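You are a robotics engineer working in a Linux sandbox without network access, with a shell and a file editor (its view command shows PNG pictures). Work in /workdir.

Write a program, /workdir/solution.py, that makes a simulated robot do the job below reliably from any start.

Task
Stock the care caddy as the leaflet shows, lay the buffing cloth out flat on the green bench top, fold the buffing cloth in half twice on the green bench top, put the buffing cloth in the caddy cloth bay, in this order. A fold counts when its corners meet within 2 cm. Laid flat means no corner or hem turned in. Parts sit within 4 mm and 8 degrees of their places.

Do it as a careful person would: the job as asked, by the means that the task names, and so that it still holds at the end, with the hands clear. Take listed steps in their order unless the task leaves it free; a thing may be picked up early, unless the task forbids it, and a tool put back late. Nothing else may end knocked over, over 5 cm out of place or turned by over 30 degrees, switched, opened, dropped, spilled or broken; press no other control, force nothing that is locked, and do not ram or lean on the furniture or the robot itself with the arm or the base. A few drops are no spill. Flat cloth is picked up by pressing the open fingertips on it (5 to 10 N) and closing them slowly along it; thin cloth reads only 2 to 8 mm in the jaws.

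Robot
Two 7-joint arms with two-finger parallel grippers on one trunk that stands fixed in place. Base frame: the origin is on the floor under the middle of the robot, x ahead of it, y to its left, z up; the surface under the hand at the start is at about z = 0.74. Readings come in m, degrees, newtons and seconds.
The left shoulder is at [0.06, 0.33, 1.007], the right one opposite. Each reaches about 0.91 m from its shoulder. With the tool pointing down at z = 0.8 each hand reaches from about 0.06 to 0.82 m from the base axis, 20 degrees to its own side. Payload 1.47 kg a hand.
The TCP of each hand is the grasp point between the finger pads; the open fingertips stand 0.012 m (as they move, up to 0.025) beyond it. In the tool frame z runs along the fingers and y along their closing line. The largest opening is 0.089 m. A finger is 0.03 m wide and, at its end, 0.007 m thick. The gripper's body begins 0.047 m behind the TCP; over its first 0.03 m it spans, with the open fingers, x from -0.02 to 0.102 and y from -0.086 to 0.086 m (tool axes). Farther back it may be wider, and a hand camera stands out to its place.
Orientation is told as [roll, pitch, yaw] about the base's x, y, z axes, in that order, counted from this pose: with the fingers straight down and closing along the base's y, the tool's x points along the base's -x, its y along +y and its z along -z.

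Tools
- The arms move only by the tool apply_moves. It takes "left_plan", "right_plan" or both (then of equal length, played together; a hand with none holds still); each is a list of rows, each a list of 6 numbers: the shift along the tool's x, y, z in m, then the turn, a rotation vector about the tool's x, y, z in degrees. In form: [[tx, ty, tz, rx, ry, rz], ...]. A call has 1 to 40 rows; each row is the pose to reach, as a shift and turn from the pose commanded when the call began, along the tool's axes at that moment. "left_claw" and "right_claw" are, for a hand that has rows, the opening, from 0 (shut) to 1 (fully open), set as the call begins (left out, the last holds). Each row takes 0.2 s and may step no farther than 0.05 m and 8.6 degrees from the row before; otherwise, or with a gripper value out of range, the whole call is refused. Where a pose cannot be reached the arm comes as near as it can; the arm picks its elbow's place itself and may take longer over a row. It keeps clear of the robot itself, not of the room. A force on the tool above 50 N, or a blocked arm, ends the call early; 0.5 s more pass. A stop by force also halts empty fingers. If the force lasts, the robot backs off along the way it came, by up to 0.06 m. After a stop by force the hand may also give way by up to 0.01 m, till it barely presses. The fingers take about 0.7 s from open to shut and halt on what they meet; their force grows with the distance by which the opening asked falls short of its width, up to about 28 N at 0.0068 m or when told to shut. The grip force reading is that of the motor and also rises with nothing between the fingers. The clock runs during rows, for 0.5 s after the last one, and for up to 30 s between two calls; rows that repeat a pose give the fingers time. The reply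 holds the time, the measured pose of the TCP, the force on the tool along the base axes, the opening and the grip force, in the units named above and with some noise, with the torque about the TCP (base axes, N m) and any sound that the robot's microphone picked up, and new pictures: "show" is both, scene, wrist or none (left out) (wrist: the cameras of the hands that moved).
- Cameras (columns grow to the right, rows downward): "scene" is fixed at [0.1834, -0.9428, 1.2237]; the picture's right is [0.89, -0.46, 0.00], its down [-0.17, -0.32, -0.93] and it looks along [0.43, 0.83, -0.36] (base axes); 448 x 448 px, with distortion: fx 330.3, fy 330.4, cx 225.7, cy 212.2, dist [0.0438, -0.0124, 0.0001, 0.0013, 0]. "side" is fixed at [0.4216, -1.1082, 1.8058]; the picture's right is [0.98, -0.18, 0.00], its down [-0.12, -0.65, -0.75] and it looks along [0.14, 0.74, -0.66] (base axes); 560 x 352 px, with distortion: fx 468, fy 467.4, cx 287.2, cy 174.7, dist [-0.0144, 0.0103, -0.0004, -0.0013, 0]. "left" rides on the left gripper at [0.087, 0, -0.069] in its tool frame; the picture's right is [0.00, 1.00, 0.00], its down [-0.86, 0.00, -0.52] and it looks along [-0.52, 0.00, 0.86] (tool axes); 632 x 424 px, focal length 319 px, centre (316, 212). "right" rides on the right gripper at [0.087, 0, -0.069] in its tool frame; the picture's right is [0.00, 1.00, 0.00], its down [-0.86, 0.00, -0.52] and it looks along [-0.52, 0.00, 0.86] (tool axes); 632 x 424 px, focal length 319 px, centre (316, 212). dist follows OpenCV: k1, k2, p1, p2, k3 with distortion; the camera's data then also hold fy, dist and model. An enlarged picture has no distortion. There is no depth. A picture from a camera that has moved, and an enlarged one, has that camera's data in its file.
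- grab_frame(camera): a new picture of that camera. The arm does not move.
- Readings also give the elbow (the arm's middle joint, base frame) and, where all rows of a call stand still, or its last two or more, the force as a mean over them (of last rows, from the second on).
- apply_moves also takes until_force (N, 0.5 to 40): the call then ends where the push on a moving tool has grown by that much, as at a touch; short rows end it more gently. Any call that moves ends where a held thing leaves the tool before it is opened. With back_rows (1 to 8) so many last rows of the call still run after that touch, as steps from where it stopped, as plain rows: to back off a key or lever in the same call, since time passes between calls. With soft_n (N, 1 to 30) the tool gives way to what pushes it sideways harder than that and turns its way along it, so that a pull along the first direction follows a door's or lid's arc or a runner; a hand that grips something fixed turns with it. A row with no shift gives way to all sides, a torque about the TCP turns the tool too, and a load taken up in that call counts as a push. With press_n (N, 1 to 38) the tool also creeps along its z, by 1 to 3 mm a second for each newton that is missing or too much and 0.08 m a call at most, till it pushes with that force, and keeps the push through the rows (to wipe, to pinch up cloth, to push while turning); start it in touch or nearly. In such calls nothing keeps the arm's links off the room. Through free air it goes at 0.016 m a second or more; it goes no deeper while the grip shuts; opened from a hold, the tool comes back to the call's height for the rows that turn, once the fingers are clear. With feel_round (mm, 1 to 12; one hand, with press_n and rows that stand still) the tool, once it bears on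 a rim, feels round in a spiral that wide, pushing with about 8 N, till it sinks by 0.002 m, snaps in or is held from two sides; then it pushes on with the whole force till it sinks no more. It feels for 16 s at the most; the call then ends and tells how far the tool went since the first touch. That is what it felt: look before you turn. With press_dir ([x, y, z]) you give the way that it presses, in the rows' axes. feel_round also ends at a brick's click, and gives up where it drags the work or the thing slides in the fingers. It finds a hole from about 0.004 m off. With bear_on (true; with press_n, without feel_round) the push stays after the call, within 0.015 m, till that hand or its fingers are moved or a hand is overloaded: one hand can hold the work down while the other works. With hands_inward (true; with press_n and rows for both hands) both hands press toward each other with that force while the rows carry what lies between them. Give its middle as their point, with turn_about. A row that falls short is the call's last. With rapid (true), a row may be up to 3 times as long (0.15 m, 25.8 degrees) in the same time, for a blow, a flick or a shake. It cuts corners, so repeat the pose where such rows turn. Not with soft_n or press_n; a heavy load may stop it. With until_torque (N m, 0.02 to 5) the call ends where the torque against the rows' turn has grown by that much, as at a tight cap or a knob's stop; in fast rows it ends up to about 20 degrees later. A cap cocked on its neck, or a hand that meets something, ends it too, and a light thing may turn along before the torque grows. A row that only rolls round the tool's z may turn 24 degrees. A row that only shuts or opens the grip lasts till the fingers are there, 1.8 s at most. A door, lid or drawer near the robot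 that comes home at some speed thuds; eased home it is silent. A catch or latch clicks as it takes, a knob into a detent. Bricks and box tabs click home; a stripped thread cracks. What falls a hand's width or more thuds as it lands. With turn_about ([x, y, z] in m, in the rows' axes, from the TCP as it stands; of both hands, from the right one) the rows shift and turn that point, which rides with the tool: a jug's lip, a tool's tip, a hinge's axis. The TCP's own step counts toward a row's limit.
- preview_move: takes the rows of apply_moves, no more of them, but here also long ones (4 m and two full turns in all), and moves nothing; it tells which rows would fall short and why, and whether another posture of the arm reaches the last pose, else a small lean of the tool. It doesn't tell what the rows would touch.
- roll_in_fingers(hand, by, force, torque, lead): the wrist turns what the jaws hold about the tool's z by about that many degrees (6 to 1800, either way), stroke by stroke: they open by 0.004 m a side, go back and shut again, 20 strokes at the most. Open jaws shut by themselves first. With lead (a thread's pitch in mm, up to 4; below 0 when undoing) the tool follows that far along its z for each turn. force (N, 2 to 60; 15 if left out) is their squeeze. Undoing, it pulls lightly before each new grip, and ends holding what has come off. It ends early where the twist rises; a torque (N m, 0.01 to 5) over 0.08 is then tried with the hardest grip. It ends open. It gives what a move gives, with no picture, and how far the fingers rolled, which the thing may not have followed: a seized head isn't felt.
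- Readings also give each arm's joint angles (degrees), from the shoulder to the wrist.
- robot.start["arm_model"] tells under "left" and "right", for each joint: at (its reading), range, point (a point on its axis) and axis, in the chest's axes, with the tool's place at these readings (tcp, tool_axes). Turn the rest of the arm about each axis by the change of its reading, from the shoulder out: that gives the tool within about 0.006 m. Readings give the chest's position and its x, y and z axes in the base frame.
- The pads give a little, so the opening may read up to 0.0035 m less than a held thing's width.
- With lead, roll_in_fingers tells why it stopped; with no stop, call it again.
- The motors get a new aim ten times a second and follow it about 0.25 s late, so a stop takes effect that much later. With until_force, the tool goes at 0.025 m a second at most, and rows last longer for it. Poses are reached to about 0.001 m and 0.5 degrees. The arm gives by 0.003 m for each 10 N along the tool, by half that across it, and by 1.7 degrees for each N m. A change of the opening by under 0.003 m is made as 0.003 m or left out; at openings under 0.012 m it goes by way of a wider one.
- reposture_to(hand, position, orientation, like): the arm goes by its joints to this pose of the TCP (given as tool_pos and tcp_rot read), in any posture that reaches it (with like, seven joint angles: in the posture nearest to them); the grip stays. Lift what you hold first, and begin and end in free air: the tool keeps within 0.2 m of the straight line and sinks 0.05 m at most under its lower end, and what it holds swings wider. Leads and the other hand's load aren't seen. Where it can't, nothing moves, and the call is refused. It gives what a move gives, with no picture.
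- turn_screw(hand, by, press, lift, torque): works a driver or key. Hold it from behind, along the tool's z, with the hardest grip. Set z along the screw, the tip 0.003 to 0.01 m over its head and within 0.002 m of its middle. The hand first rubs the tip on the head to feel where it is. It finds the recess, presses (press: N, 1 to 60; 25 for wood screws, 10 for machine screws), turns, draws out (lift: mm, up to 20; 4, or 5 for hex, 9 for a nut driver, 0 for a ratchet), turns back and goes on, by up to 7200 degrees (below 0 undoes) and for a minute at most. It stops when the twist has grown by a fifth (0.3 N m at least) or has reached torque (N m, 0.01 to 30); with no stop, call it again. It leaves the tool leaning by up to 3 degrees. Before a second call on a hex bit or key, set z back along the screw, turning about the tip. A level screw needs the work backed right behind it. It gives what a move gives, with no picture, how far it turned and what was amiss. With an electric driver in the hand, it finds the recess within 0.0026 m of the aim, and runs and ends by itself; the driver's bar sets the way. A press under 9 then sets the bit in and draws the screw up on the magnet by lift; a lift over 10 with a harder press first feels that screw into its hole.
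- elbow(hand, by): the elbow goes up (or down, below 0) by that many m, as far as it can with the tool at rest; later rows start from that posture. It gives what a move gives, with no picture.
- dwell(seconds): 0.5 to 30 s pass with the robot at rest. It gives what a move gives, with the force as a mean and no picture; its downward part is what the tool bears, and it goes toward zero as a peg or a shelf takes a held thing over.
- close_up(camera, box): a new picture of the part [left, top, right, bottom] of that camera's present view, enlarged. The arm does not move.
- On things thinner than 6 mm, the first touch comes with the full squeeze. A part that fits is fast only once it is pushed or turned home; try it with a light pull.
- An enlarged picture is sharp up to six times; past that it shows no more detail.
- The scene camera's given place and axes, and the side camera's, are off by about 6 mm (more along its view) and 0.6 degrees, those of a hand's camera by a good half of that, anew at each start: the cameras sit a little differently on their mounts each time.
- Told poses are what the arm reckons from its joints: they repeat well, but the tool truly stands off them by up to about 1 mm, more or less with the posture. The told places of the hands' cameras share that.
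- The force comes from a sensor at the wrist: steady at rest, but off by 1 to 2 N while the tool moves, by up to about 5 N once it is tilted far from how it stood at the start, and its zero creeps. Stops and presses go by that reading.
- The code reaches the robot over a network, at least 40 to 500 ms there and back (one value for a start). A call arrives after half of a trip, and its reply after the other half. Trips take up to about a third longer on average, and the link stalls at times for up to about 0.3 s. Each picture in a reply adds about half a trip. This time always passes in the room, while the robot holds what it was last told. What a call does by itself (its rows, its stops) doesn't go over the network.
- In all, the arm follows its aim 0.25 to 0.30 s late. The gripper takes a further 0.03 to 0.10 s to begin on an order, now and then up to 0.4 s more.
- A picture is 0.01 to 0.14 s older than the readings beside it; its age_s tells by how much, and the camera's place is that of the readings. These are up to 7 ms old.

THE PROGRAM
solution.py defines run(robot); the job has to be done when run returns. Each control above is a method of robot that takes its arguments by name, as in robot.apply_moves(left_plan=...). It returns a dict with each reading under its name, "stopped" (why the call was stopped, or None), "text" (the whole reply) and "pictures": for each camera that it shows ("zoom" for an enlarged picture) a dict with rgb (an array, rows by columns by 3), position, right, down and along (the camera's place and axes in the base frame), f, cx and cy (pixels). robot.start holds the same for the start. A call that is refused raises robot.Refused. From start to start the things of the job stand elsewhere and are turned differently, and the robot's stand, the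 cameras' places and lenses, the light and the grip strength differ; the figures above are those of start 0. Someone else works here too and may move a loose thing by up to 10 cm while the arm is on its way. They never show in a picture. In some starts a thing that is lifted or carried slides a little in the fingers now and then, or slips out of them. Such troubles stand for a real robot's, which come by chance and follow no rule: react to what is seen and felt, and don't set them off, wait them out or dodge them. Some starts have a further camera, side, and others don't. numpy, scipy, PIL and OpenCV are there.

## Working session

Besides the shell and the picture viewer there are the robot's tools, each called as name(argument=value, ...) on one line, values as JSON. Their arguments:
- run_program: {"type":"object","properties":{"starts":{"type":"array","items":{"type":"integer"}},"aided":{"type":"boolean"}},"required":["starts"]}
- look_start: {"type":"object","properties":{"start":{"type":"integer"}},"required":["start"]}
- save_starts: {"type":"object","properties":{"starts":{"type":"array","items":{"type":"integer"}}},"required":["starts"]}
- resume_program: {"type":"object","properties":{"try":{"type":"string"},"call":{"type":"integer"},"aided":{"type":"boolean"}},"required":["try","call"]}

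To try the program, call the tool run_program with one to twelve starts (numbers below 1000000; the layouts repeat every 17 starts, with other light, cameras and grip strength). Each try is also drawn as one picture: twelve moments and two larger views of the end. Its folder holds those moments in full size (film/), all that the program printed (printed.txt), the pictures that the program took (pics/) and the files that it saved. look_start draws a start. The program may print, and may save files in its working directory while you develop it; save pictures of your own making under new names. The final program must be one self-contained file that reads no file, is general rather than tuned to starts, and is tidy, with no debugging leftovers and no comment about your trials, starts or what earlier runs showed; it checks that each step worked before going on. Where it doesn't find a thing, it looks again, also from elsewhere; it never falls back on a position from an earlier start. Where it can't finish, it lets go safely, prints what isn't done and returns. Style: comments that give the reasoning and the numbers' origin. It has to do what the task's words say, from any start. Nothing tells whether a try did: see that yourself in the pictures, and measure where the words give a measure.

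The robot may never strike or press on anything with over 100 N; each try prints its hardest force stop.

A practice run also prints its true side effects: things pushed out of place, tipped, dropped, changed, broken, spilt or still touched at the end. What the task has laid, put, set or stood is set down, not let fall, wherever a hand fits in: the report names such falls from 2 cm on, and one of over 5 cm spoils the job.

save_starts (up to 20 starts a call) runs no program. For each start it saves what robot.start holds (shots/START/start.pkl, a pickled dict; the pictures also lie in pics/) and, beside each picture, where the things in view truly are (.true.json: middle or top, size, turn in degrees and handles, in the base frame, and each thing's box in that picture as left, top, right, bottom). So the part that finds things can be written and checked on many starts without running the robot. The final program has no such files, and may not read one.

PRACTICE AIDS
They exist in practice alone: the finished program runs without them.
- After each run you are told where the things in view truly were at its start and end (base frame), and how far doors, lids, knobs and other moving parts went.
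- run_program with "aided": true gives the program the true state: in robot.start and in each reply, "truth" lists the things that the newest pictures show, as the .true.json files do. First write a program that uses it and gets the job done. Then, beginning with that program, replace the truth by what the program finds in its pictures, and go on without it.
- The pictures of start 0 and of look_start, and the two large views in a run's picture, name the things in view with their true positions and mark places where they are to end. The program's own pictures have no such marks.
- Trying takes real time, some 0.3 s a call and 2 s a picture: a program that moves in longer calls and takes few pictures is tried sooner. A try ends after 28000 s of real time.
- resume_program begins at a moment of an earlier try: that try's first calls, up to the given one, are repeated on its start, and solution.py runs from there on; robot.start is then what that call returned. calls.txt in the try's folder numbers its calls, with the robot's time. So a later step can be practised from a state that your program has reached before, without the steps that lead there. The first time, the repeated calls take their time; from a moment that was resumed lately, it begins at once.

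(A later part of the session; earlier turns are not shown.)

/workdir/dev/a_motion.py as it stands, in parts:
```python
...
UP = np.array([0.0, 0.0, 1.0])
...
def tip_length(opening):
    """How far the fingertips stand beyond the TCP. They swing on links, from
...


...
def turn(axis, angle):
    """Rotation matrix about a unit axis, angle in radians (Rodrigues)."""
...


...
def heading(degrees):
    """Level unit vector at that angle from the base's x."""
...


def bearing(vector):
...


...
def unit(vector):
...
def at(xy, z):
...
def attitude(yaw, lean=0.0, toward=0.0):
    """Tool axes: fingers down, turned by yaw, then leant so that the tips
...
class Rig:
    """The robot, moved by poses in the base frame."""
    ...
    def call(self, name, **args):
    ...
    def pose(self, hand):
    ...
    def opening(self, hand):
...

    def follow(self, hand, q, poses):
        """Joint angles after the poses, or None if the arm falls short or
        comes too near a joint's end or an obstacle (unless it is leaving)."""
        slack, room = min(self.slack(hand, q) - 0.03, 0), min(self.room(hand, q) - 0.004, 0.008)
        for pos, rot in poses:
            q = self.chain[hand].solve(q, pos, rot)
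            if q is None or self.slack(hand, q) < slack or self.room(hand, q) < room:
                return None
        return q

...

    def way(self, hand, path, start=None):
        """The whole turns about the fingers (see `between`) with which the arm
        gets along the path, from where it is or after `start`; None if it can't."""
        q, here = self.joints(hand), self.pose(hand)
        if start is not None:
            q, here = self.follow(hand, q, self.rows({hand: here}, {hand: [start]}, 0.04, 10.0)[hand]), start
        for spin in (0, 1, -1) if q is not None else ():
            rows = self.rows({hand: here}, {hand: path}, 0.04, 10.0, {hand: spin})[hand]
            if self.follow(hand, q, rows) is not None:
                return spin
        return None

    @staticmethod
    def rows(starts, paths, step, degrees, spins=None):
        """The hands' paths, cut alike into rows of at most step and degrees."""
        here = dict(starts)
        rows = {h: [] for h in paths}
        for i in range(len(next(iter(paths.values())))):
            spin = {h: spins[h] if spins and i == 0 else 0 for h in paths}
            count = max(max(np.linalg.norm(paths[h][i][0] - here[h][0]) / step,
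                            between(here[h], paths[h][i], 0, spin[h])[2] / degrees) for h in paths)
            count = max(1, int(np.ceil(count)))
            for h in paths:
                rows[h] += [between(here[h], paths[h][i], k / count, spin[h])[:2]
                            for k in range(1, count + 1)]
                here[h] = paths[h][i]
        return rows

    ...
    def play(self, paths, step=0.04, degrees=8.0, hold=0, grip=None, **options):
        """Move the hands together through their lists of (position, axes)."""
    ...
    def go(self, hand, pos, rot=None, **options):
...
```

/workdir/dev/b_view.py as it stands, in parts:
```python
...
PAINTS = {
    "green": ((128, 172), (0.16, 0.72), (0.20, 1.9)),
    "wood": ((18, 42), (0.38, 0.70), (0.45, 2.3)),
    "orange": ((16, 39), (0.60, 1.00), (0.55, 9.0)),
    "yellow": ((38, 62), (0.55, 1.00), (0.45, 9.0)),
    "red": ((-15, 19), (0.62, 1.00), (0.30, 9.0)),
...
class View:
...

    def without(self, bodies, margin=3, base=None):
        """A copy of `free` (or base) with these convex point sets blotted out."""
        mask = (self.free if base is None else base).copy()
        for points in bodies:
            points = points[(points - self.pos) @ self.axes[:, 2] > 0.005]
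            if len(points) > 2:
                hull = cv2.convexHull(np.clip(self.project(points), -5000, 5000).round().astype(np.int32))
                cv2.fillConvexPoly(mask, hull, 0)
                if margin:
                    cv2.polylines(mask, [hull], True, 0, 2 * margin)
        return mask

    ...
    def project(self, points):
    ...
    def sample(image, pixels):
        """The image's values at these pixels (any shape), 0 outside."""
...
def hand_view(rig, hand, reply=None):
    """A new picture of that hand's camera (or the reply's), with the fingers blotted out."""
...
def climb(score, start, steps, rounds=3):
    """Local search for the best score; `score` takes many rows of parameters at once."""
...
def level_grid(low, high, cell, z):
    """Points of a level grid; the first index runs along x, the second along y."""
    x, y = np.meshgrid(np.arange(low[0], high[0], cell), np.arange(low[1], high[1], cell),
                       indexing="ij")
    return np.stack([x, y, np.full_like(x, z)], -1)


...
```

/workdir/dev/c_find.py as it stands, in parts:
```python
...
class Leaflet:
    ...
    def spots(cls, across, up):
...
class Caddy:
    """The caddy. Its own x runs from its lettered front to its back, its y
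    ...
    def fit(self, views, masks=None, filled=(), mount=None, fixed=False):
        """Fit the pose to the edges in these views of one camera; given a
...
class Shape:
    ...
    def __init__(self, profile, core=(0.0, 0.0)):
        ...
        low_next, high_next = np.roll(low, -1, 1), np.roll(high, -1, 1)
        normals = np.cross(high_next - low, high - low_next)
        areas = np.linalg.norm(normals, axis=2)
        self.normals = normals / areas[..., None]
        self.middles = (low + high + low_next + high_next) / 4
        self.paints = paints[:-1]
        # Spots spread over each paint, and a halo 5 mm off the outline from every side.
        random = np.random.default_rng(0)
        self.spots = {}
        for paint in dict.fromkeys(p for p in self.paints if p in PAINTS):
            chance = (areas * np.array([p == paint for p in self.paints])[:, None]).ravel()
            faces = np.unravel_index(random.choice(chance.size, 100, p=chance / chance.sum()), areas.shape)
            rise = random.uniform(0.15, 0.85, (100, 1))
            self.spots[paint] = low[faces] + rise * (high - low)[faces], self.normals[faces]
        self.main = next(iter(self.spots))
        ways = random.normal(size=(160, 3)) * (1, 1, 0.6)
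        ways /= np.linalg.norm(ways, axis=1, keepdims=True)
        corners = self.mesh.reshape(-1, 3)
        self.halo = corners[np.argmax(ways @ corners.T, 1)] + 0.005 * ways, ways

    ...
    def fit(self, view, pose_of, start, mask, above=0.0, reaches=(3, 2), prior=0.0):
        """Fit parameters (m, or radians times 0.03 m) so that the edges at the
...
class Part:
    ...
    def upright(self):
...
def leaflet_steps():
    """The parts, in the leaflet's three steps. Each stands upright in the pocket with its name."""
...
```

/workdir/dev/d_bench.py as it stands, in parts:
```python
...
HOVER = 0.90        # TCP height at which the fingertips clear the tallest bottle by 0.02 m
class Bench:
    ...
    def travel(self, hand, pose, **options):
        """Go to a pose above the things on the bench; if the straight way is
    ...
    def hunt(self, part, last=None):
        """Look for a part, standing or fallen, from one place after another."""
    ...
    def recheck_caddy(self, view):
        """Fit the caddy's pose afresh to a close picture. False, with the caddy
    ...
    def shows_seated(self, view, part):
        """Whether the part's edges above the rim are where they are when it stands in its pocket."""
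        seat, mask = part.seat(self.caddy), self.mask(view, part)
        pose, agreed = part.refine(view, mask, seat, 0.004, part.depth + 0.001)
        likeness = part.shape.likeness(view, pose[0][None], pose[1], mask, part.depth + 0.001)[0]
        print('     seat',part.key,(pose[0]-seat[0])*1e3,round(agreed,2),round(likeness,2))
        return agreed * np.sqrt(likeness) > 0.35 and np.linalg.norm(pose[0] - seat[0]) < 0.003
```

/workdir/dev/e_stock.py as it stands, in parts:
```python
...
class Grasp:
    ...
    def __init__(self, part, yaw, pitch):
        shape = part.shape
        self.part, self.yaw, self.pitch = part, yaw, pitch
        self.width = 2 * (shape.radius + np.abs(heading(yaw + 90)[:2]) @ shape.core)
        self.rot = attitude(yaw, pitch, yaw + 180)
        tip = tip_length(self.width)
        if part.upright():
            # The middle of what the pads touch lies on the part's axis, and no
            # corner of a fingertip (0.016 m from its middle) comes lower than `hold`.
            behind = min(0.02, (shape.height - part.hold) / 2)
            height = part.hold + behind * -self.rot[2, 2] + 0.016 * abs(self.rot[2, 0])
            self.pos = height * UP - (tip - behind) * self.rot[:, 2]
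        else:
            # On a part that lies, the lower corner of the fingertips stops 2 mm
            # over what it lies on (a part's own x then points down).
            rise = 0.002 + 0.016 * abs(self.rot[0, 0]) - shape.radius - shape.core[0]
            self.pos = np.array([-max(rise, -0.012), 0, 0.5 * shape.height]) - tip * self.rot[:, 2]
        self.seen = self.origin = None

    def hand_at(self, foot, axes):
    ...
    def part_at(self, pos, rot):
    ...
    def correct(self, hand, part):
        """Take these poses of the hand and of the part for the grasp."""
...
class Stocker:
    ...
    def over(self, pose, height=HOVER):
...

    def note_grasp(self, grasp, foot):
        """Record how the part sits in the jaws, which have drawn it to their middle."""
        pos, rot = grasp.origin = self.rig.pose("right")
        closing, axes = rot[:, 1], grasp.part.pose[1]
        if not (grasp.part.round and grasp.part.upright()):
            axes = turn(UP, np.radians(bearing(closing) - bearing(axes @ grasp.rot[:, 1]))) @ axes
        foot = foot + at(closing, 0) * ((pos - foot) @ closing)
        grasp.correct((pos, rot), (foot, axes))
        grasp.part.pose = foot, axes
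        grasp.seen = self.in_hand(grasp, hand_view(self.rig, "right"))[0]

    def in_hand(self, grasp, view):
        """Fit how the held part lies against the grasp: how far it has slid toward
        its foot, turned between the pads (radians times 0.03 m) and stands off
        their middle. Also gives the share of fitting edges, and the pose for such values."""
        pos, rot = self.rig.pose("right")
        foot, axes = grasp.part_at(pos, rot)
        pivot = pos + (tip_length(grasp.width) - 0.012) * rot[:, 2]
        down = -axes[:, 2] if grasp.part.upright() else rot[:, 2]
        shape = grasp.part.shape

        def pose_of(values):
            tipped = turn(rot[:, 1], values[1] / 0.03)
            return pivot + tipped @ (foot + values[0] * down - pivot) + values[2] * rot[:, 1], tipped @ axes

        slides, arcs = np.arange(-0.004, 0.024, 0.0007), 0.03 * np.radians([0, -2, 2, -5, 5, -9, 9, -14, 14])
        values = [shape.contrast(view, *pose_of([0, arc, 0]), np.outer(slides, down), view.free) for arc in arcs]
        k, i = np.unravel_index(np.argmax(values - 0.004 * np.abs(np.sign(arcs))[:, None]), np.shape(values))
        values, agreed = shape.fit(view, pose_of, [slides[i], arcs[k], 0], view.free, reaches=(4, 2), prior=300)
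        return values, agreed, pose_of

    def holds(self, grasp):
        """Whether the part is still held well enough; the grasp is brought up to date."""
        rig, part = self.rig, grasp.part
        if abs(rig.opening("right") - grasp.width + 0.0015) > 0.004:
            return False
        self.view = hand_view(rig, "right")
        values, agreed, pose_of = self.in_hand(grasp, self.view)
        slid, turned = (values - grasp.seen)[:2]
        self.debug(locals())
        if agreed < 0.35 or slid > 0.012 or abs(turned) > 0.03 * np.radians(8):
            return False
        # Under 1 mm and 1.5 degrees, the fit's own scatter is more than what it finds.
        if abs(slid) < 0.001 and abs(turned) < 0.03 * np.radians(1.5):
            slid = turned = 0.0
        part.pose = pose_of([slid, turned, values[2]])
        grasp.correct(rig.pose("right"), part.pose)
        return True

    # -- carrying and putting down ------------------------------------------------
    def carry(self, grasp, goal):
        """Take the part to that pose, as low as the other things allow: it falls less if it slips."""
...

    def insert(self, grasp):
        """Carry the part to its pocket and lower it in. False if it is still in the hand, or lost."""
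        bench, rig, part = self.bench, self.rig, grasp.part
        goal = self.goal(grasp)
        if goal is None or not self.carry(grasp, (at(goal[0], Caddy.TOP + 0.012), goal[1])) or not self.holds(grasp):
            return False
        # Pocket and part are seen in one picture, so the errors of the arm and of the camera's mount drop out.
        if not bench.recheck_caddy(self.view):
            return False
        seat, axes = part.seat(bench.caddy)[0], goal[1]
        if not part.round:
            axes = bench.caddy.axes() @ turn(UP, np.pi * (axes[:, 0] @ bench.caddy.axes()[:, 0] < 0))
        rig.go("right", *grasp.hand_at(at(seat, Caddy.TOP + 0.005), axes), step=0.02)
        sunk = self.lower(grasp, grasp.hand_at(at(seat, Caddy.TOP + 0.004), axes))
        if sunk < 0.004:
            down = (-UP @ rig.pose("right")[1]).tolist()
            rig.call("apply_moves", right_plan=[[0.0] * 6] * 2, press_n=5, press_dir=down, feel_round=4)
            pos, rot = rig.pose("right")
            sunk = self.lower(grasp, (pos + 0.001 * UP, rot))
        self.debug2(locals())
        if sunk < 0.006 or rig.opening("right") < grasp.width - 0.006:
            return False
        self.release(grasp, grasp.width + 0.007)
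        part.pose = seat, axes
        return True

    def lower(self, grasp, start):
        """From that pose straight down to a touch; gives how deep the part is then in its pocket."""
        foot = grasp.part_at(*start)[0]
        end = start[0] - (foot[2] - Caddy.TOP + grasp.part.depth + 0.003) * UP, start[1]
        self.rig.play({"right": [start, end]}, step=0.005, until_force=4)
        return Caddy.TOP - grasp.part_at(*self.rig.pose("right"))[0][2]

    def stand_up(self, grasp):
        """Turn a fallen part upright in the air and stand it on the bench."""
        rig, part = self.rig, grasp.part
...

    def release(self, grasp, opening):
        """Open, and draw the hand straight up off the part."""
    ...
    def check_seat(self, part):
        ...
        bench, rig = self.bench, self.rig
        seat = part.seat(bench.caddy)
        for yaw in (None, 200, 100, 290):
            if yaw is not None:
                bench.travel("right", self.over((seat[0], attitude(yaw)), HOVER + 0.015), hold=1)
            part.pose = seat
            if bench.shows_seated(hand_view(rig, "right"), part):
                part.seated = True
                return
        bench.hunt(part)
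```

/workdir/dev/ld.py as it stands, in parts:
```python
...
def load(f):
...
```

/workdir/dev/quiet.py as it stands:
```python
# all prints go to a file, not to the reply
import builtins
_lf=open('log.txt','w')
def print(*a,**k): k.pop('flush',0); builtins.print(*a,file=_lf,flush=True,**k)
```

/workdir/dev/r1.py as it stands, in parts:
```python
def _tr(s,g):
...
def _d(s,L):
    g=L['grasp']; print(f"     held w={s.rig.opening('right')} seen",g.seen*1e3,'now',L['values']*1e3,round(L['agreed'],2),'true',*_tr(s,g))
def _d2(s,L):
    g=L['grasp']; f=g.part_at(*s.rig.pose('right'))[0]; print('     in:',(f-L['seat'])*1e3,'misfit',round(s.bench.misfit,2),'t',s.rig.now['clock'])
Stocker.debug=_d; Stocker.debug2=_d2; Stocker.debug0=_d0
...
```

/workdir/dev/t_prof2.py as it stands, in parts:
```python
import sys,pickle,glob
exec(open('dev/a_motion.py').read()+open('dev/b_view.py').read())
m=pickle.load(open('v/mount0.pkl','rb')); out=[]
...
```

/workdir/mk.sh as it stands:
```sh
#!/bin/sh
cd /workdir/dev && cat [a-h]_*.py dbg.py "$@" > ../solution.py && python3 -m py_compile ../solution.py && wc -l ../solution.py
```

View /workdir/v/a.png

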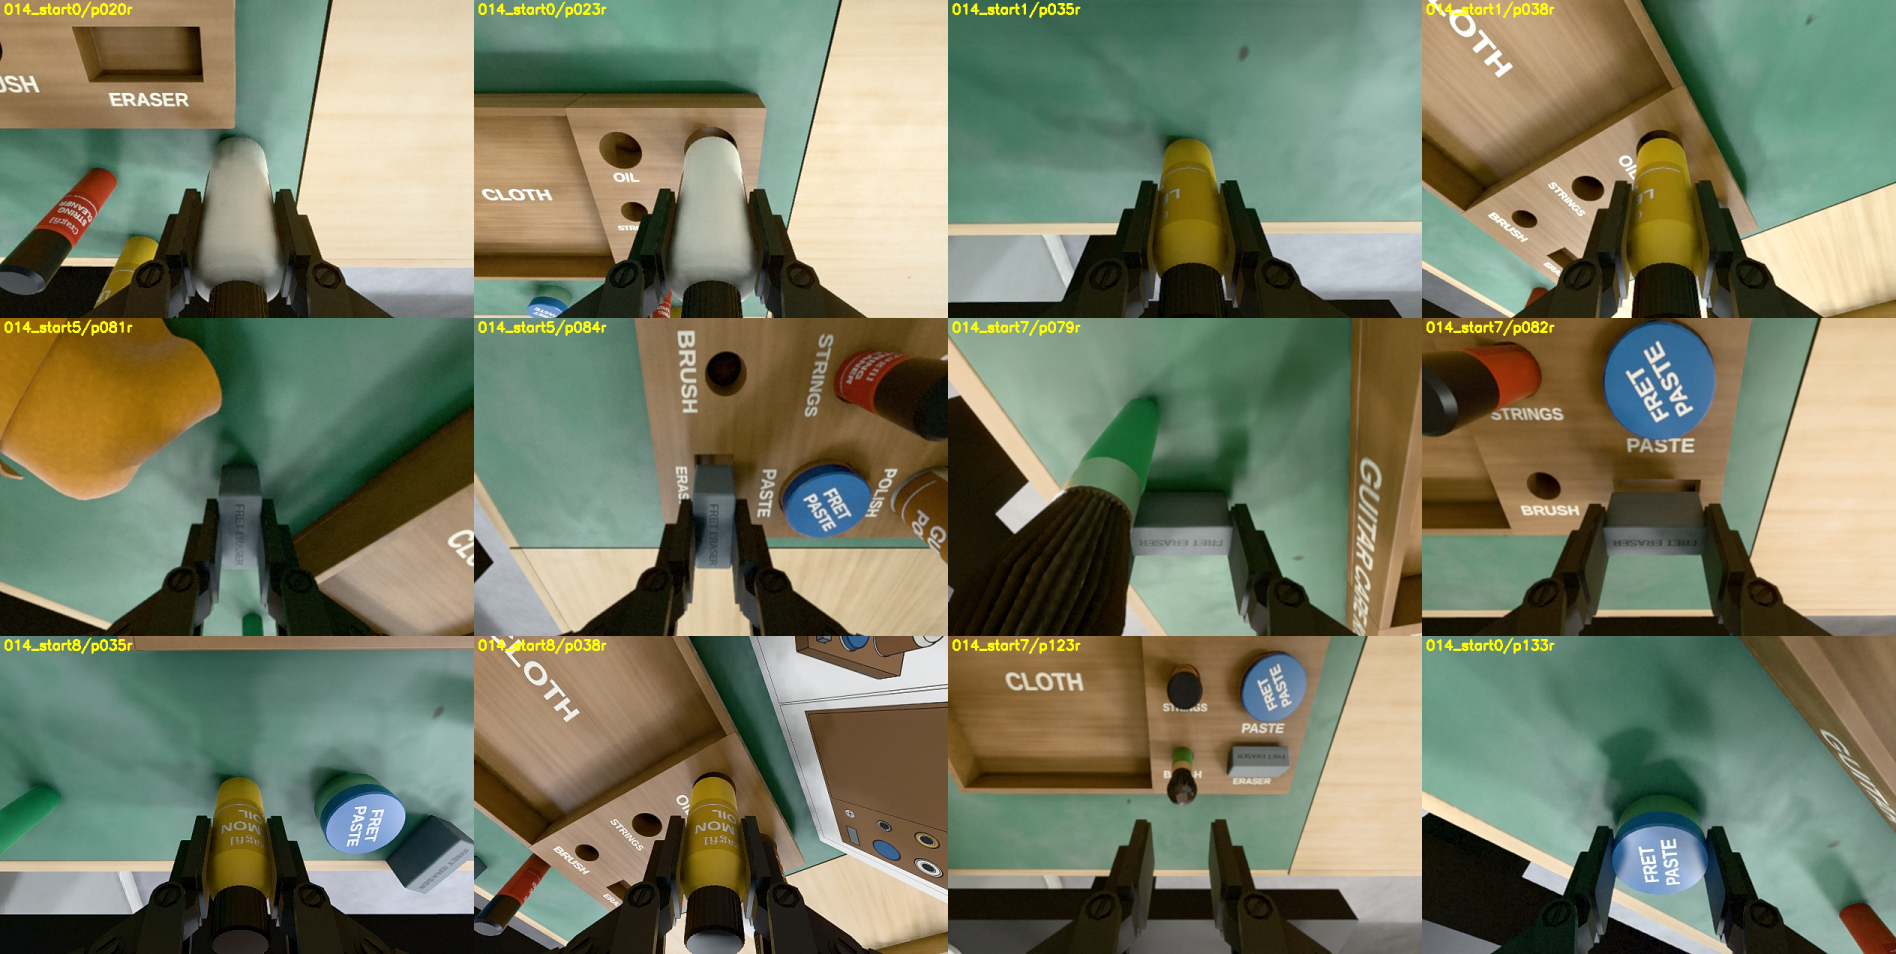

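```bash
cd /workdir; cat dev/t_v.py; cat runs/014_start0/calls.txt | sed -n 14,32p | cut -c1-330; python3 - <<'E'
import pickle
d=pickle.load(open('/workdir/runs/014_start0/p023r.pkl','rb'))
print({k:v for k,v in d['read'].items() if k.startswith('right')}); print(d['mount']); print(d['truth']['guitar polish bottle']); print([k for k in d['truth']])
E
```

```text
exec(open('dev/ld.py').read())
parts={p.key:p for p in sum(leaflet_steps(),[])}
out=[]
for a in sys.argv[1:]:
    f,key=a.split(':'); v=load(glob.glob(f'runs/{f}*.pkl')[0]); p=parts[key]; t=v.d['truth'][p.name]
    tc=at(t['centre'],t['foot_top_z'][0]); G=level_grid(tc-0.012,tc+0.012,0.004,tc[2]).reshape(-1,3)
    p.SURE=0; pose=p.find(v,v.free,G)
    if pose is None: pose=tc,turn(UP,np.radians(t['yaw']+90))
    pose,ag=p.refine(v,v.free,pose,0.004); val=p.shape.likeness(v,pose[0][None],pose[1],v.free)[0]; print(a,round(val,2),round(ag,2),(pose[0]-tc)*1e3)
    for paint,(P,N) in p.shape.spots.items():
        W=pose[0]+P@pose[1].T; fa=((v.pos-W)*(N@pose[1].T)).sum(1)>0; u=v.project(W[fa])
        print('   ',paint,*[np.percentile(v.sample(c,u),[10,50,90]) for c in (v.hue,v.saturation,v.value)])
    u=v.project(pose[0]+p.shape.mesh.reshape(-1,3)@pose[1].T); c=(u.min(0)+u.max(0))/2; r=np.ptp(u,axis=0).max()*.6+5; k=250/r
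    im=cv2.warpAffine(v.rgb[:,:,::-1]*(0.6+0.4*v.free[...,None]),np.array([[k,0,250-k*c[0]],[0,k,250-k*c[1]]]),(500,500),flags=cv2.INTER_CUBIC).clip(0,255).astype(np.uint8)
    loc=p.shape.outline(v,*pose,v.free); W=pose[0]+loc@pose[1].T
    fo,N,st=find_edges(v,v.log,W,np.zeros(3),2.5,False)
    for q,f_,s_ in zip(v.project(W[:,0]),fo,st):
        cv2.circle(im,tuple(((q-c)*k+250).round().astype(int).tolist()),1,(255,0,255),-1)
        if s_>0.055: cv2.circle(im,tuple(((f_-c)*k+250).round().astype(int).tolist()),2,(0,255,255),1)
    out.append(im)
montage(out,4,size=(500,500))
14 35.5 s apply_moves
15 36.0 s grab_frame
16 38.0 s apply_moves
17 41.9 s apply_moves
18 42.4 s grab_frame
19 44.1 s apply_moves
20 44.6 s grab_frame
21 46.5 s apply_moves
22 49.4 s apply_moves
23 49.9 s grab_frame
24 51.4 s apply_moves
25 53.4 s apply_moves
26 55.5 s apply_moves
27 59.2 s apply_moves
28 62.7 s apply_moves
29 64.1 s apply_moves
30 66.2 s apply_moves
31 68.0 s reposture_to
32 70.1 s apply_moves
{'right_tool_pos': [0.5982, -0.3315, 0.8614], 'right_tcp_rot': [-0.1, 0.0, 180.0], 'right_wrist_force': [0.0, 0.2, -1.2], 'right_wrist_torque': [-0.02, 0.0, 0.0], 'right_gripper_width': 0.0379, 'right_finger_force': 28.2, 'right_joint angles': [21.7, 21.4, -24.0, 109.4, 11.0, 51.4, -7.7], 'right_elbow': [0.209, -0.2939, 1.2619], "right joints allow a turn about the tool's z of": [210.0, -180.0]}
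[ 0.00018464 -0.0016031  -0.00079087 -0.00242887 -0.0054178  -0.00018215]
{'name': 'guitar polish bottle', 'centre': [0.598, -0.331, 0.842], 'size': [0.038, 0.038, 0.112], 'yaw': -91.0, 'tilt': 0, 'foot_top_z': [0.786, 0.898]}
['guitar polish bottle', 'lemon oil bottle', 'fret paste tin', 'string cleaner stick', 'fret eraser', 'dusting brush', 'buffing cloth', 'green bench top', 'caddy cloth bay', 'care caddy', 'care kit leaflet', 'preamp valve', 'power valve', 'valve rack']
```

```bash
cd /workdir; cat dev/r2.py dev/e3.py dev/e3h.py dev/e4.py; cat runs/014_start0/printed.txt | head; ls runs/014_start0 | head -30
```

```text
def run(robot):
    b=Bench(robot); b.look_round(); rig=b.rig
    for p in b.parts:
        c=at(p.pose[0],HOVER); az=bearing(c-rig.chain['right'].shoulder); E=[]
        for y in (60,150,240,310):
            try: b.travel('right',b.leant('right',c,attitude(az+y)),hold=1,grip=0.05)
            except Exception as e: print(e); continue
            v=hand_view(rig,'right'); b.note_parts(v,[p]); E.append((p.pose[0],rig.pose('right')[1],v.n))
        m=np.mean([e[0] for e in E],0)
        print(p.key,[e[2] for e in E],*[((e[0]-m)@e[1]*1e3)[:2] for e in E])
def run(robot):
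    g=DRig(robot); g.wall_y=0.477
    g.go('right',[0.55,-0.2,1.08],attitude(90,45,90))
    g.pic('right','a3'); g.cloth()
    g.go('left',[0.58,0.22,1.2],attitude(180,25,0),hold=3); g.pic('right','a5'); g.cloth()
    g.go('right',[0.45,-0.25,1.08],attitude(90,45,80))
    g.play({'left':[(np.array(q),attitude(180,l,0)) for q,l in (([0.72,0.25,1.10],30),([0.72,0.25,1.06],30),([0.48,0.2,0.82],0),([0.46,0.2,0.772],0))]},step=0.03); g.say('laid','left')
    g.pic('right','a6')
    g.grip('left',0.04); g.go('left',[0.46,0.2,0.9])
    top(g,'a7')
T=0.74
def pinch(g,h,xy,R,w=0.04,f=6):
    g.go(h,at(xy,T+0.1),R,grip=w)
    g.go(h,at(xy,T+tip_length(w)+0.012),R)
    g.go(h,at(xy,T+tip_length(w)-0.006),R,until_force=3,step=0.004); g.say('touch',h)
    g.grip(h,w,rows=4,press_n=f); g.say('press',h)
    g.grip(h,0,rows=5,press_n=f); g.say('shut',h)
def top(g,name,xy=(0.6,0.2)):
    g.go('left',[xy[0]+0.03,xy[1],1.12],attitude(180,15,0),grip=0.089)
    g.pic('left',name); g.pic('left',name+'z',[150,30,482,252]); return g.cloth()
def run(robot):
    g=DRig(robot); g.wall_y=0.477
    g.play({'left':[(g.pose('left')[0],attitude(150))],'right':[(g.pose('right')[0],attitude(-120))]})
    for h in HANDS: g.settle_elbow(h)
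    g.go('left',[0.45,0.3,1.1])
    for n,t in list(g.truth.items()):
        if 'bottle' in n or 'tin' in n or 'stick' in n or 'eraser' in n or 'brush' in n:
            c=np.array(t['centre']); nm=n.replace(' ','_')
            for k,(yaw,lean,d) in enumerate(((90,45,0.2),)):
                R=attitude(yaw,lean,yaw); al=R@np.array([-0.518,0,0.855])
                al2=turn(R[:,1],np.radians(10))@al
                p=c-al2*d-R@CAMERA_AT; p[2]=max(p[2],0.88)
                try:
                    g.go('right',at(g.pose('right')[0],0.96)); g.go('right',at(p,0.96),R); g.go('right',p,R)
                except Failed as e: print(e); continue
                v=View(g.pic('right',f'{nm}{k}')); u=v.project(c); s=t['size'][2]*0.6+0.015; s=s*319/np.linalg.norm(v.pos-c)
                g.pic('right',f'{nm}{k}z',[int(np.clip(a,0,b)) for a,b in zip((u[0]-s*1.5,u[1]-s,u[0]+s*1.5,u[1]+s),(632,424,632,424))])
    g.go('right',[0.45,-0.15,1.05],attitude(90,55,90))
    g.go('left',[0.45,0.2,1.0],attitude(180)); g.pic('right','g0')
    g.go('left',[0.45,0.2,1.0],attitude(90)); g.pic('right','g1')
    g.grip('left',0.03); g.pic('right','g2')
calls.txt
film
film.png
log.txt
p000l.pkl
p000r.pkl
p006r.pkl
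p008r.pkl
p010r.pkl
p013r.pkl
p015r.pkl
p018r.pkl
p020r.pkl
p023r.pkl
p033r.pkl
p035r.pkl
p038r.pkl
p040r.pkl
p043r.pkl
p052r.pkl
p054r.pkl
p057r.pkl
p059r.pkl
p062r.pkl
p071r.pkl
p073r.pkl
p076r.pkl
p078r.pkl
p081r.pkl
p090r.pkl
```

```bash
cd /workdir; cat > dev/e5.py <<'E'
def run(robot):
    print([k for k in robot.start])
    try: robot.start['arm_model']
    except KeyError: pass
    rig=Rig(robot); H='right'
    p0,R=rig.pose(H); print(p0*1e3)
    def rep(tag):
        r=rig.now; print(tag,((rig.pose(H)[0]-p0)*1e3+[0,0,12]).round(1),r['right_wrist_force'],r['right_wrist_torque'],(r['stopped'] or '')[:60],r['clock'])
    for off in ((0,0),(0.8,0),(-0.8,0),(1.3,0),(-1.3,0),(0,1.3),(0,-1.3),(2,0),(-2,0),(0,2),(0,-2),(3,0),(0,3)):
        p=p0+at(off,0)/1e3
        rig.go(H,p-0.008*UP,R,hold=2); rep(f'{off} above')
        rig.go(H,p-0.041*UP,R,step=0.005,until_force=4); rep('   low')
        if rig.pose(H)[0][2]>p0[2]-0.034:
            rig.call('dwell',seconds=0.5); rep('   dwell')
            rig.go(H,p-0.041*UP,R,step=0.002,until_force=4); rep('   low2')
        rig.go(H,at(rig.pose(H)[0],p0[2]),R,hold=1); hand_view(rig,H); print('    ',rig.truth['care caddy']['centre'],rig.truth['guitar polish bottle']['centre'],rig.truth['guitar polish bottle']['tilt'])
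E
./mk.sh quiet.py e5.py
```

```text
1604 ../solution.py
```

resume_program(try="014_start0", call=23, aided=true)

```text
start 0: the program ran to its end; ended at 152 s after 64 calls; force stops 0; side effects: ck polish is still touched; picture: runs/015_start0/film.png
truly, at the start (base frame, m): guitar polish bottle middle [0.393, -0.368, 0.796], turned -91.0 degrees; lemon oil bottle middle [0.301, -0.284, 0.789], turned 161.0 degrees; fret paste tin middle [0.343, -0.108, 0.753], turned 46.0 degrees; string cleaner stick middle [0.376, -0.269, 0.78], turned 45.0 degrees; fret eraser middle [0.445, 0.059, 0.754], turned -123.0 degrees; dusting brush middle [0.466, -0.008, 0.79], turned -83.0 degrees; buffing cloth middle [0.529, 0.203, 0.759], its own corners [[0.486, 0.209, 0.741], [0.553, 0.142, 0.741], [0.571, 0.149, 0.801], [0.549, 0.329, 0.742]], 25% lying open; green bench top top [0.678, 0.035, 0.74], turned 90.0 degrees; caddy cloth bay top [0.532, -0.136, 0.746], turned 90.0 degrees; care caddy middle [0.532, -0.202, 0.757], turned -90.0 degrees
truly, at the end (base frame, m): guitar polish bottle middle [0.598, -0.328, 0.842], turned -91.0 degrees; lemon oil bottle middle [0.301, -0.284, 0.789], turned 161.0 degrees; fret paste tin middle [0.343, -0.108, 0.753], turned 46.0 degrees; string cleaner stick middle [0.376, -0.269, 0.78], turned 45.0 degrees; fret eraser middle [0.445, 0.059, 0.754], turned -123.0 degrees; dusting brush middle [0.466, -0.008, 0.79], turned -83.0 degrees; buffing cloth middle [0.529, 0.203, 0.759], its own corners [[0.486, 0.209, 0.741], [0.553, 0.142, 0.741], [0.571, 0.149, 0.801], [0.549, 0.329, 0.742]], 25% lying open; green bench top top [0.678, 0.035, 0.74], turned 90.0 degrees; caddy cloth bay top [0.533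, -0.137, 0.746], turned 90.0 degrees; care caddy middle [0.532, -0.203, 0.757], turned -90.0 degrees; preamp valve middle [0.631, -0.66, 0.786], turned -90.0 degrees; care kit leaflet middle [0.859, -0.095, 0.873], turned -76.0 degrees; power valve middle [0.695, -0.66, 0.801], turned -90.0 degrees; power valve middle [0.759, -0.66, 0.801], turned -90.0 degrees; valve rack middle [0.695, -0.692, 0.751], turned -90.0 degrees; preamp valve middle [0.631, -0.724, 0.786], turned -90.0 degrees
```

```bash
cd /workdir; cat runs/015_start0/log.txt
```

```text
['stopped', 'text', 'clock', 'left_tool_pos', 'left_tcp_rot', 'left_wrist_force', 'left_wrist_torque', 'left_gripper_width', 'left_finger_force', 'left_joint angles', 'left_elbow', 'right_tool_pos', 'right_tcp_rot', 'right_wrist_force', 'right_wrist_torque', 'right_gripper_width', 'right_finger_force', 'right_joint angles', 'right_elbow', 'chest position', 'chest axes', 'taken', 'truth', 'pictures', 'arm_model']
[ 598.1 -331.2  860.7]
(0, 0) above [-0.1 -0.1  4.5] [-0.1, 0.1, -1.1] [-0.01, -0.02, 0.0]  51.8
   low [  0.2  -0.1 -26.3] [0.1, 0.0, 0.3] [0.02, -0.05, 0.0] stopped in row 7 (right hand): the force on the tool changed 54.4
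     [0.532, -0.202, 0.757] [0.598, -0.331, 0.842] 0
(0.8, 0) above [ 0.9 -0.5  4.2] [-0.2, -0.1, -1.0] [0.02, -0.04, 0.0]  58.2
   low [  0.9   0.6 -26.2] [0.0, -0.1, 0.4] [0.04, -0.04, 0.0] stopped in row 7 (right hand): the force on the tool changed 60.9
     [0.532, -0.202, 0.757] [0.599, -0.331, 0.842] 0
(-0.8, 0) above [-0.9 -0.2  3.9] [-0.2, -0.3, -1.0] [0.06, -0.05, -0.01]  64.6
   low [ -0.1   0.3 -26.2] [0.1, 0.0, 0.1] [0.02, -0.04, 0.0] stopped in row 7 (right hand): the force on the tool changed 67.2
     [0.532, -0.202, 0.757] [0.597, -0.331, 0.842] 0
(1.3, 0) above [1.6 0.  3.7] [0.0, -0.3, -0.8] [0.07, -0.01, -0.01]  71.0
   low [ 1.3  0.2 -3.8] [-0.4, -0.3, -1.0] [0.05, 0.06, -0.01] stopped in row 4 (right hand): the force on the tool changed 72.7
   dwell [ 1.4  0.2 -3.5] [-0.5, -0.2, -1.0] [0.06, 0.02, 0.0]  74.1
   low2 [  1.   -0.1 -26.1] [-0.4, 0.0, 0.4] [0.04, -0.06, 0.0] stopped in row 13 (right hand): the force on the tool change 78.0
     [0.532, -0.202, 0.757] [0.599, -0.331, 0.842] 0
(-1.3, 0) above [-1.6  0.3  3. ] [-0.1, -0.2, -0.9] [0.03, -0.03, 0.0]  81.8
   low [ -0.3   0.1 -26.2] [-0.2, -0.1, 0.3] [0.0, -0.08, -0.01] stopped in row 7 (right hand): the force on the tool changed 84.6
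     [0.532, -0.202, 0.757] [0.597, -0.331, 0.842] 0
(0, 1.3) above [0.3 1.5 3.9] [-0.3, -0.2, -1.0] [0.03, -0.05, -0.01]  88.4
   low [  0.2   1.4 -26.1] [-0.1, -0.4, 0.1] [0.03, -0.08, -0.01] stopped in row 7 (right hand): the force on the tool changed 91.2
     [0.532, -0.202, 0.757] [0.597, -0.33, 0.842] 0
(0, -1.3) above [ 0.5 -1.8  3. ] [-0.5, -0.3, -1.1] [0.05, -0.08, -0.01]  95.2
   low [  0.1  -1.  -26. ] [0.0, 0.5, 0.4] [0.08, -0.04, -0.01] stopped in row 7 (right hand): the force on the tool changed 97.9
     [0.532, -0.203, 0.757] [0.598, -0.332, 0.842] 0
(2, 0) above [ 2.  -0.4  3.8] [-0.1, -0.1, -0.9] [0.03, -0.03, 0.0]  101.7
   low [ 1.1 -0.3 -3. ] [-1.0, -0.1, -0.3] [0.01, -0.01, -0.01] stopped in row 4 (right hand): the force on the tool changed 103.5
   dwell [ 1.2 -0.2 -2.9] [-1.0, -0.4, -0.5] [0.08, 0.04, -0.01]  105.0
   low2 [ 1.5 -0.4 -2.9] [-0.6, 0.0, -0.2] [0.03, -0.02, -0.01] stopped in row 3 (right hand): the force on the tool changed 106.6
     [0.532, -0.203, 0.757] [0.6, -0.331, 0.843] 1
(-2, 0) above [-2.3 -0.5  4.2] [0.2, 0.1, -0.8] [-0.01, 0.01, 0.0]  110.3
   low [ -1.    0.  -26.2] [0.2, -0.2, -0.4] [0.01, -0.07, 0.0] stopped in row 7 (right hand): the force on the tool changed 113.0
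     [0.532, -0.203, 0.757] [0.596, -0.331, 0.842] 0
(0, 2) above [0.3 2.5 3.9] [0.0, 0.0, -1.2] [0.01, -0.02, -0.01]  116.8
   low [-0.2  1.3 -3.6] [-0.8, -0.5, -1.4] [-0.04, -0.02, 0.0] stopped in row 3 (right hand): the force on the tool changed 118.5
   dwell [ 0.3  1.8 -2.6] [0.0, -0.5, -0.3] [-0.01, 0.0, -0.01]  120.0
   low2 [  0.6   2.3 -26.2] [0.2, -0.5, 0.1] [0.0, -0.03, 0.0] stopped in row 14 (right hand): the force on the tool change 123.8
     [0.532, -0.202, 0.757] [0.598, -0.329, 0.842] 1
(0, -2) above [-0.2 -1.5  3.9] [-0.2, 0.0, -1.0] [0.0, -0.04, -0.01]  127.6
   low [-0.1 -1.3 -2.9] [-0.1, 0.4, -0.3] [-0.01, 0.01, -0.01] stopped in row 4 (right hand): the force on the tool changed 129.4
   dwell [-0.3 -1.1 -2.9] [0.4, 2.3, 0.1] [0.11, -0.06, 0.0]  130.9
   low2 [ 0.2 -1.9 -2.8] [-0.8, 0.8, 0.5] [-0.02, 0.01, -0.01] stopped in row 4 (right hand): the force on the tool changed 132.6
     [0.532, -0.203, 0.757] [0.598, -0.333, 0.841] 0
(3, 0) above [3.3 0.2 3.7] [-0.2, 0.2, -1.0] [-0.03, -0.05, 0.0]  136.3
   low [ 2.6  0.  -1.4] [-0.8, -0.1, -0.2] [-0.02, 0.04, 0.0] stopped in row 3 (right hand): the force on the tool changed 137.9
   dwell [ 3.3 -0.2 -0.6] [-0.5, 0.3, -0.3] [-0.01, 0.0, 0.0]  139.4
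   low2 [ 3.  -0.4 -1. ] [-0.3, 0.0, -0.8] [-0.05, 0.03, -0.01] stopped in row 3 (right hand): the force on the tool changed 141.0
     [0.532, -0.203, 0.757] [0.602, -0.331, 0.842] 1
(0, 3) above [-0.4  3.1  3.9] [0.2, -0.2, -0.9] [0.03, 0.02, -0.01]  144.7
   low [ 0.   2.2 -2.1] [0.4, -0.6, -0.3] [-0.07, 0.01, -0.01] stopped in row 4 (right hand): the force on the tool changed 146.4
   dwell [ 0.1  2.4 -2.1] [-0.9, -1.8, 0.5] [-0.16, 0.06, 0.0]  147.9
   low2 [ 0.4  2.6 -2.1] [0.0, -1.4, -0.1] [-0.08, 0.11, 0.0] stopped in row 4 (right hand): the force on the tool changed 149.7
     [0.532, -0.203, 0.757] [0.598, -0.328, 0.842] 1
```

```bash
cd /workdir; python3 - <<'E'
import re
s=open('dev/e_stock.py').read()
a=s.index('    def note_grasp(self, grasp, foot):'); b=s.index('    # -- carrying and putting down')
s=s[:a]+'''    def note_grasp(self, grasp, foot):
        """Record how the part sits in the jaws, which have drawn it to their middle."""
        part, (pos, rot) = grasp.part, self.rig.pose("right")
        closing, axes = at(rot[:, 1], 0), part.pose[1]
        if not (part.round and part.upright()):
            axes = turn(UP, np.radians(bearing(closing) - bearing(axes @ grasp.rot[:, 1]))) @ axes
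        foot = foot + closing * ((pos - foot) @ closing)
        # The pocket will be judged by the camera, so the middle is taken as that sees it.
        view = hand_view(self.rig, "right")
        shift = part.shape.fit(view, lambda v: (foot + v[0] * closing, axes), [0.0], view.free, prior=300)[0]
        part.pose = foot + np.clip(shift[0], -0.001, 0.001) * closing, axes
        grasp.correct((pos, rot), part.pose)
        grasp.origin = view, (pos, rot), part.pose
        self.dy = shift[0]

    def holds(self, grasp, view):
        """Whether the part is still held well enough; the grasp is brought up to date.
        The camera rides with the hand, so unless the part has slid or turned between
        the pads, its edges and print are on the same pixels as when it was taken."""
        rig, shape = self.rig, grasp.part.shape
        if abs(rig.opening("right") - grasp.width + 0.0015) > 0.004:
            return False
        first, (pos, rot), (foot, axes) = grasp.origin
        pivot = pos + (tip_length(grasp.width) - 0.012) * rot[:, 2]
        points, normals = foot + shape.surface[0] @ axes.T, shape.surface[1] @ axes.T
        points = points[(((first.pos - points) * normals).sum(1) > 0)
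                        & (first.sample(first.free, first.project(points)) > 0.99)]
        before, after = first.sample(first.edges(), first.project(points)), view.edges()
        before = unit(before - before.mean())

        def moved(values):
            tipped = turn(rot[:, 1], values[1])
            return tipped, pivot - tipped @ (pivot + values[0] * axes[:, 2])

        def score(rows):
            pixels = first.project(np.array([points @ r.T + p for r, p in map(moved, rows)], np.float32))
            seen = view.sample(after, pixels)
            seen -= seen.mean(1, keepdims=True)
            return seen @ before / np.maximum(np.linalg.norm(seen, axis=1), 1e-6)

        trials = level_grid((-0.003, -0.2), (0.016, 0.2), (0.001, 0.02), 0).reshape(-1, 3)[:, :2]
        values, match = climb(score, trials[np.argmax(score(trials))], (0.0005, 0.01))
        still = score(np.zeros((1, 2)))[0]
        self.debug(locals())
        if match < still + 0.1:
            values = np.zeros(2)
        if match < 0.4 or values[0] > 0.014 or abs(values[1]) > 0.19:
            return False
        tipped, shift = moved(values)
        grasp.correct((pos, rot), (tipped @ foot + shift, tipped @ axes))
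        return True

'''+s[b:]
a=s.index('    def insert(self, grasp):'); b=s.index('    def stand_up(self, grasp):')
s=s[:a]+'''    def insert(self, grasp):
        """Carry the part to its pocket and lower it in. False if it is still in the hand, or lost."""
        bench, rig, part = self.bench, self.rig, grasp.part
        goal = self.goal(grasp)
        if goal is None or not self.carry(grasp, (at(goal[0], Caddy.TOP + 0.012), goal[1])):
            return False
        # Pocket and part are seen by one camera from the same distance, so its errors and the arm's drop out.
        view = hand_view(rig, "right")
        if not self.holds(grasp, view):
            return False
        part.pose = grasp.part_at(*rig.pose("right"))
        if not bench.recheck_caddy(view):
            return False
        seat, axes = part.seat(bench.caddy)[0], goal[1]
        if not part.round:
            axes = bench.caddy.axes() @ turn(UP, np.pi * (axes[:, 0] @ bench.caddy.axes()[:, 0] < 0))
        # The hand wanders by about 0.5 mm, so a part that catches on the rim gets a second
        # try at the same place, and then at places round it, as far apart as the pocket's play.
        misses = [np.zeros(3)] * 2 + [0.0015 * heading(a) for a in (0, 180, 60, 240, 120, 300)]
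        for miss in misses + [0.003 * heading(a) for a in range(0, 360, 45)]:
            above, down = (grasp.hand_at(at(seat + miss, z), axes) for z in (Caddy.TOP + 0.003, seat[2] - 0.003))
            rig.play({"right": [(at(rig.pose("right")[0], max(above[0][2], rig.pose("right")[0][2])), above[1]),
                                above]}, step=0.02)
            rig.go("right", *down, step=0.005, until_force=5)
            self.debug2(locals())
            if rig.opening("right") < grasp.width - 0.006:
                return False
            # On the rim the rounded foot sinks by 4 mm at most.
            if grasp.part_at(*rig.pose("right"))[0][2] < Caddy.TOP - 0.008:
                self.release(grasp, grasp.width + 0.007)
                part.pose = seat, axes
                return True
        return False

'''+s[b:]
s=s.replace("        self.seen = self.origin = None\n","        self.origin = None      # at the moment it was taken: a picture, the hand's pose and the part's\n")
s=s.replace('''            pos, rot = rig.pose("right")
            if np.linalg.norm((pos - grasp.origin[0])[:2]) > 0.005:
                high = HOVER + 0.07
                rig.go("right", *self.over((pos, rot), high), step=0.025)
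                rig.play({"right": [self.over(grasp.origin, high),
                                    (grasp.origin[0] + 0.06 * UP, grasp.origin[1])]}, step=0.025)
            rig.go("right", *grasp.origin, step=0.01, until_force=4)''','''            (pos, rot), origin = rig.pose("right"), grasp.origin[1]
            if np.linalg.norm((pos - origin[0])[:2]) > 0.005:
                high = HOVER + 0.07
                rig.go("right", *self.over((pos, rot), high), step=0.025)
                rig.play({"right": [self.over(origin, high), (origin[0] + 0.06 * UP, origin[1])]}, step=0.025)
            rig.go("right", *origin, step=0.01, until_force=4)''')
open('dev/e_stock.py','w').write(s)

s=open('dev/b_view.py').read()
s=s.replace('''    def without(self, bodies''','''    def edges(self):
        """How sharply the colour changes at each pixel; all strong edges count alike."""
        slopes = np.dstack([cv2.Sobel(self.log, cv2.CV_32F, dx, 1 - dx, scale=0.125) for dx in (0, 1)])
        return np.minimum(np.linalg.norm(slopes, axis=2), 0.08)

    def without(self, bodies''')
s=s.replace('''    x, y = np.meshgrid(np.arange(low[0], high[0], cell), np.arange(low[1], high[1], cell),
                       indexing="ij")''','''    cell = np.broadcast_to(cell, 2)
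    x, y = np.meshgrid(*(np.arange(low[i], high[i], cell[i]) for i in (0, 1)), indexing="ij")''')
open('dev/b_view.py','w').write(s)

s=open('dev/c_find.py').read()
s=s.replace('''        self.spots = {}
        for paint in dict.fromkeys(p for p in self.paints if p in PAINTS):
            chance = (areas * np.array([p == paint for p in self.paints])[:, None]).ravel()
            faces = np.unravel_index(random.choice(chance.size, 100, p=chance / chance.sum()), areas.shape)
            rise = random.uniform(0.15, 0.85, (100, 1))
            self.spots[paint] = low[faces] + rise * (high - low)[faces], self.normals[faces]
        self.main = next(iter(self.spots))
''','''
        def scatter(count, bands, border):
            chance = (areas * np.array(bands)[:, None]).ravel()
            faces = np.unravel_index(random.choice(chance.size, count, p=chance / chance.sum()), areas.shape)
            up, along = random.uniform(border, 1 - border, (count, 1)), random.uniform(size=(count, 1))
            below, above = (a[faces] + along * (b - a)[faces] for a, b in ((low, low_next), (high, high_next)))
            return below + up * (above - below), self.normals[faces]

        self.spots = {paint: scatter(100, [p == paint for p in self.paints], 0.15)
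                      for paint in dict.fromkeys(self.paints) if paint in PAINTS}
        self.surface = scatter(6000, [True] * len(self.paints), 0.0)
        self.main = next(iter(self.spots))
''')
open('dev/c_find.py','w').write(s)

s=open('dev/a_motion.py').read()
s=s.replace('''    def follow(self, hand, q, poses):
        """Joint angles after the poses, or None if the arm falls short or
        comes too near a joint's end or an obstacle (unless it is leaving)."""
        slack, room = min(self.slack(hand, q) - 0.03, 0), min(self.room(hand, q) - 0.004, 0.008)''','''    def follow(self, hand, q, poses, lenient=False):
        """Joint angles after the poses, or None if the arm falls short or comes too
        near a joint's end or an obstacle (unless it is leaving). What was planned
        is done leniently, as the elbow is never quite where the plan had it."""
        slack = min(self.slack(hand, q) - 0.03, 0) - 0.12 * lenient
        room = min(self.room(hand, q) - 0.004, 0.008) - 0.004 * lenient''')
s=s.replace('''    def way(self, hand, path, start=None):''','''    def way(self, hand, path, start=None, lenient=False):''')
s=s.replace('''            if self.follow(hand, q, rows) is not None:
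                return spin
        return None
''','''            if self.follow(hand, q, rows, lenient) is not None:
                return spin
        return None
''')
s=s.replace('''        for h in paths:
            if spins[h] is None:
                raise''','''        for h in paths:
            if spins[h] is None:
                spins[h] = self.way(h, paths[h], lenient=True)
            if spins[h] is None:
                raise''')
open('dev/a_motion.py','w').write(s)

s=open('dev/r1.py').read()
s=s.replace('''w={s.rig.opening('right')} seen",g.seen*1e3,'now',L['values']*1e3,round(L['agreed'],2),'true',*_tr(s,g))''','''w={s.rig.opening('right')} dy={s.dy*1e3:.1f}",L['values']*[1e3,57.3],'match %.2f still %.2f'%(L['match'],L['still']),'true',*_tr(s,g))''')
s=s.replace("print('     in:',(f","print('     in:',L['miss'][:2]*1e3,(f")
open('dev/r1.py','w').write(s)
E
grep -n "emerald" dev/*.py | head; cat > dev/t_br.py <<'E'
exec(open('/workdir/dev/ld.py').read())
parts={p.key:p for p in sum(leaflet_steps(),[])}
p=parts['brush']
for f in sorted(glob.glob('/workdir/runs/01[24]*/p*r.pkl')):
    d=pickle.load(open(f,'rb')); t=d['truth'].get(p.name)
    if d['who'] in('check_seat','stow','insert') and t and abs(t['centre'][2]-0.798)<0.002:
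        v=load(f); foot=at(t['centre'],t['foot_top_z'][0]); P,N=p.shape.spots['emerald']; W=foot+P; fa=(((v.pos-W)*N).sum(1)>0)&(P[:,2]>0.03); u=v.project(W[fa])
        print(f[14:],*[np.percentile(v.sample(c,u),[10,50,90]) for c in (v.hue,v.saturation,v.value)])
E
python3 dev/t_br.py
```

```text
dev/b_view.py:17:    "emerald": ((130, 156), (0.63, 1.00), (0.30, 2.2)),
dev/c_find.py:457:        (0, 0, "emerald"), (0, 8.6, "emerald"), (1, 9, "emerald"), (58, 8.8, "metal"), (70, 8.4, "black"),
014_start7/p123r.pkl [75.75 86.72 97.46] [0.55 0.83 0.94] [0.42 0.6  0.87]
014_start7/p125r.pkl [52.65 78.87 86.27] [0.41 0.79 0.92] [0.45 0.63 1.06]
014_start7/p127r.pkl [ 57.12 100.53 127.6 ] [0.44 0.7  0.75] [0.63 0.77 1.33]
014_start7/p129r.pkl [ 63.98  98.68 111.99] [0.46 0.65 0.85] [0.56 0.75 1.09]
```

```bash
cd /workdir; python3 - <<'E'
s=open('dev/b_view.py').read()
s=s.replace('''"emerald": ((130, 156), (0.63, 1.00), (0.30, 2.2)),''','''"emerald": ((66, 156), (0.63, 1.00), (0.30, 2.2)),     # glossy: over wood it turns olive''')
open('dev/b_view.py','w').write(s)
s=open('dev/d_bench.py').read()
s=s.replace('''        return agreed * np.sqrt(likeness) > 0.35 and np.linalg.norm(pose[0] - seat[0]) < 0.003''','''        return agreed > 0.4 and likeness > 0.2 and np.linalg.norm(pose[0] - seat[0]) < 0.0025''')
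open('dev/d_bench.py','w').write(s)
s=open('dev/e_stock.py').read()
a=s.index('        seat = part.seat(bench.caddy)\n        for yaw in (None')
s=s[:a]+'''        for yaw in (None, 200, 100, 290):
            part.pose, part.seated = part.seat(bench.caddy), True
            if yaw is not None:
                bench.travel("right", self.over((part.pose[0], attitude(yaw)), HOVER + 0.015), hold=1)
            view = hand_view(rig, "right")
            bench.recheck_caddy(view)
            if bench.shows_seated(view, part):
                return
        part.seated = False
        bench.hunt(part)
'''
open('dev/e_stock.py','w').write(s)
E
./mk.sh quiet.py r1.py
```

```text
1624 ../solution.py
```

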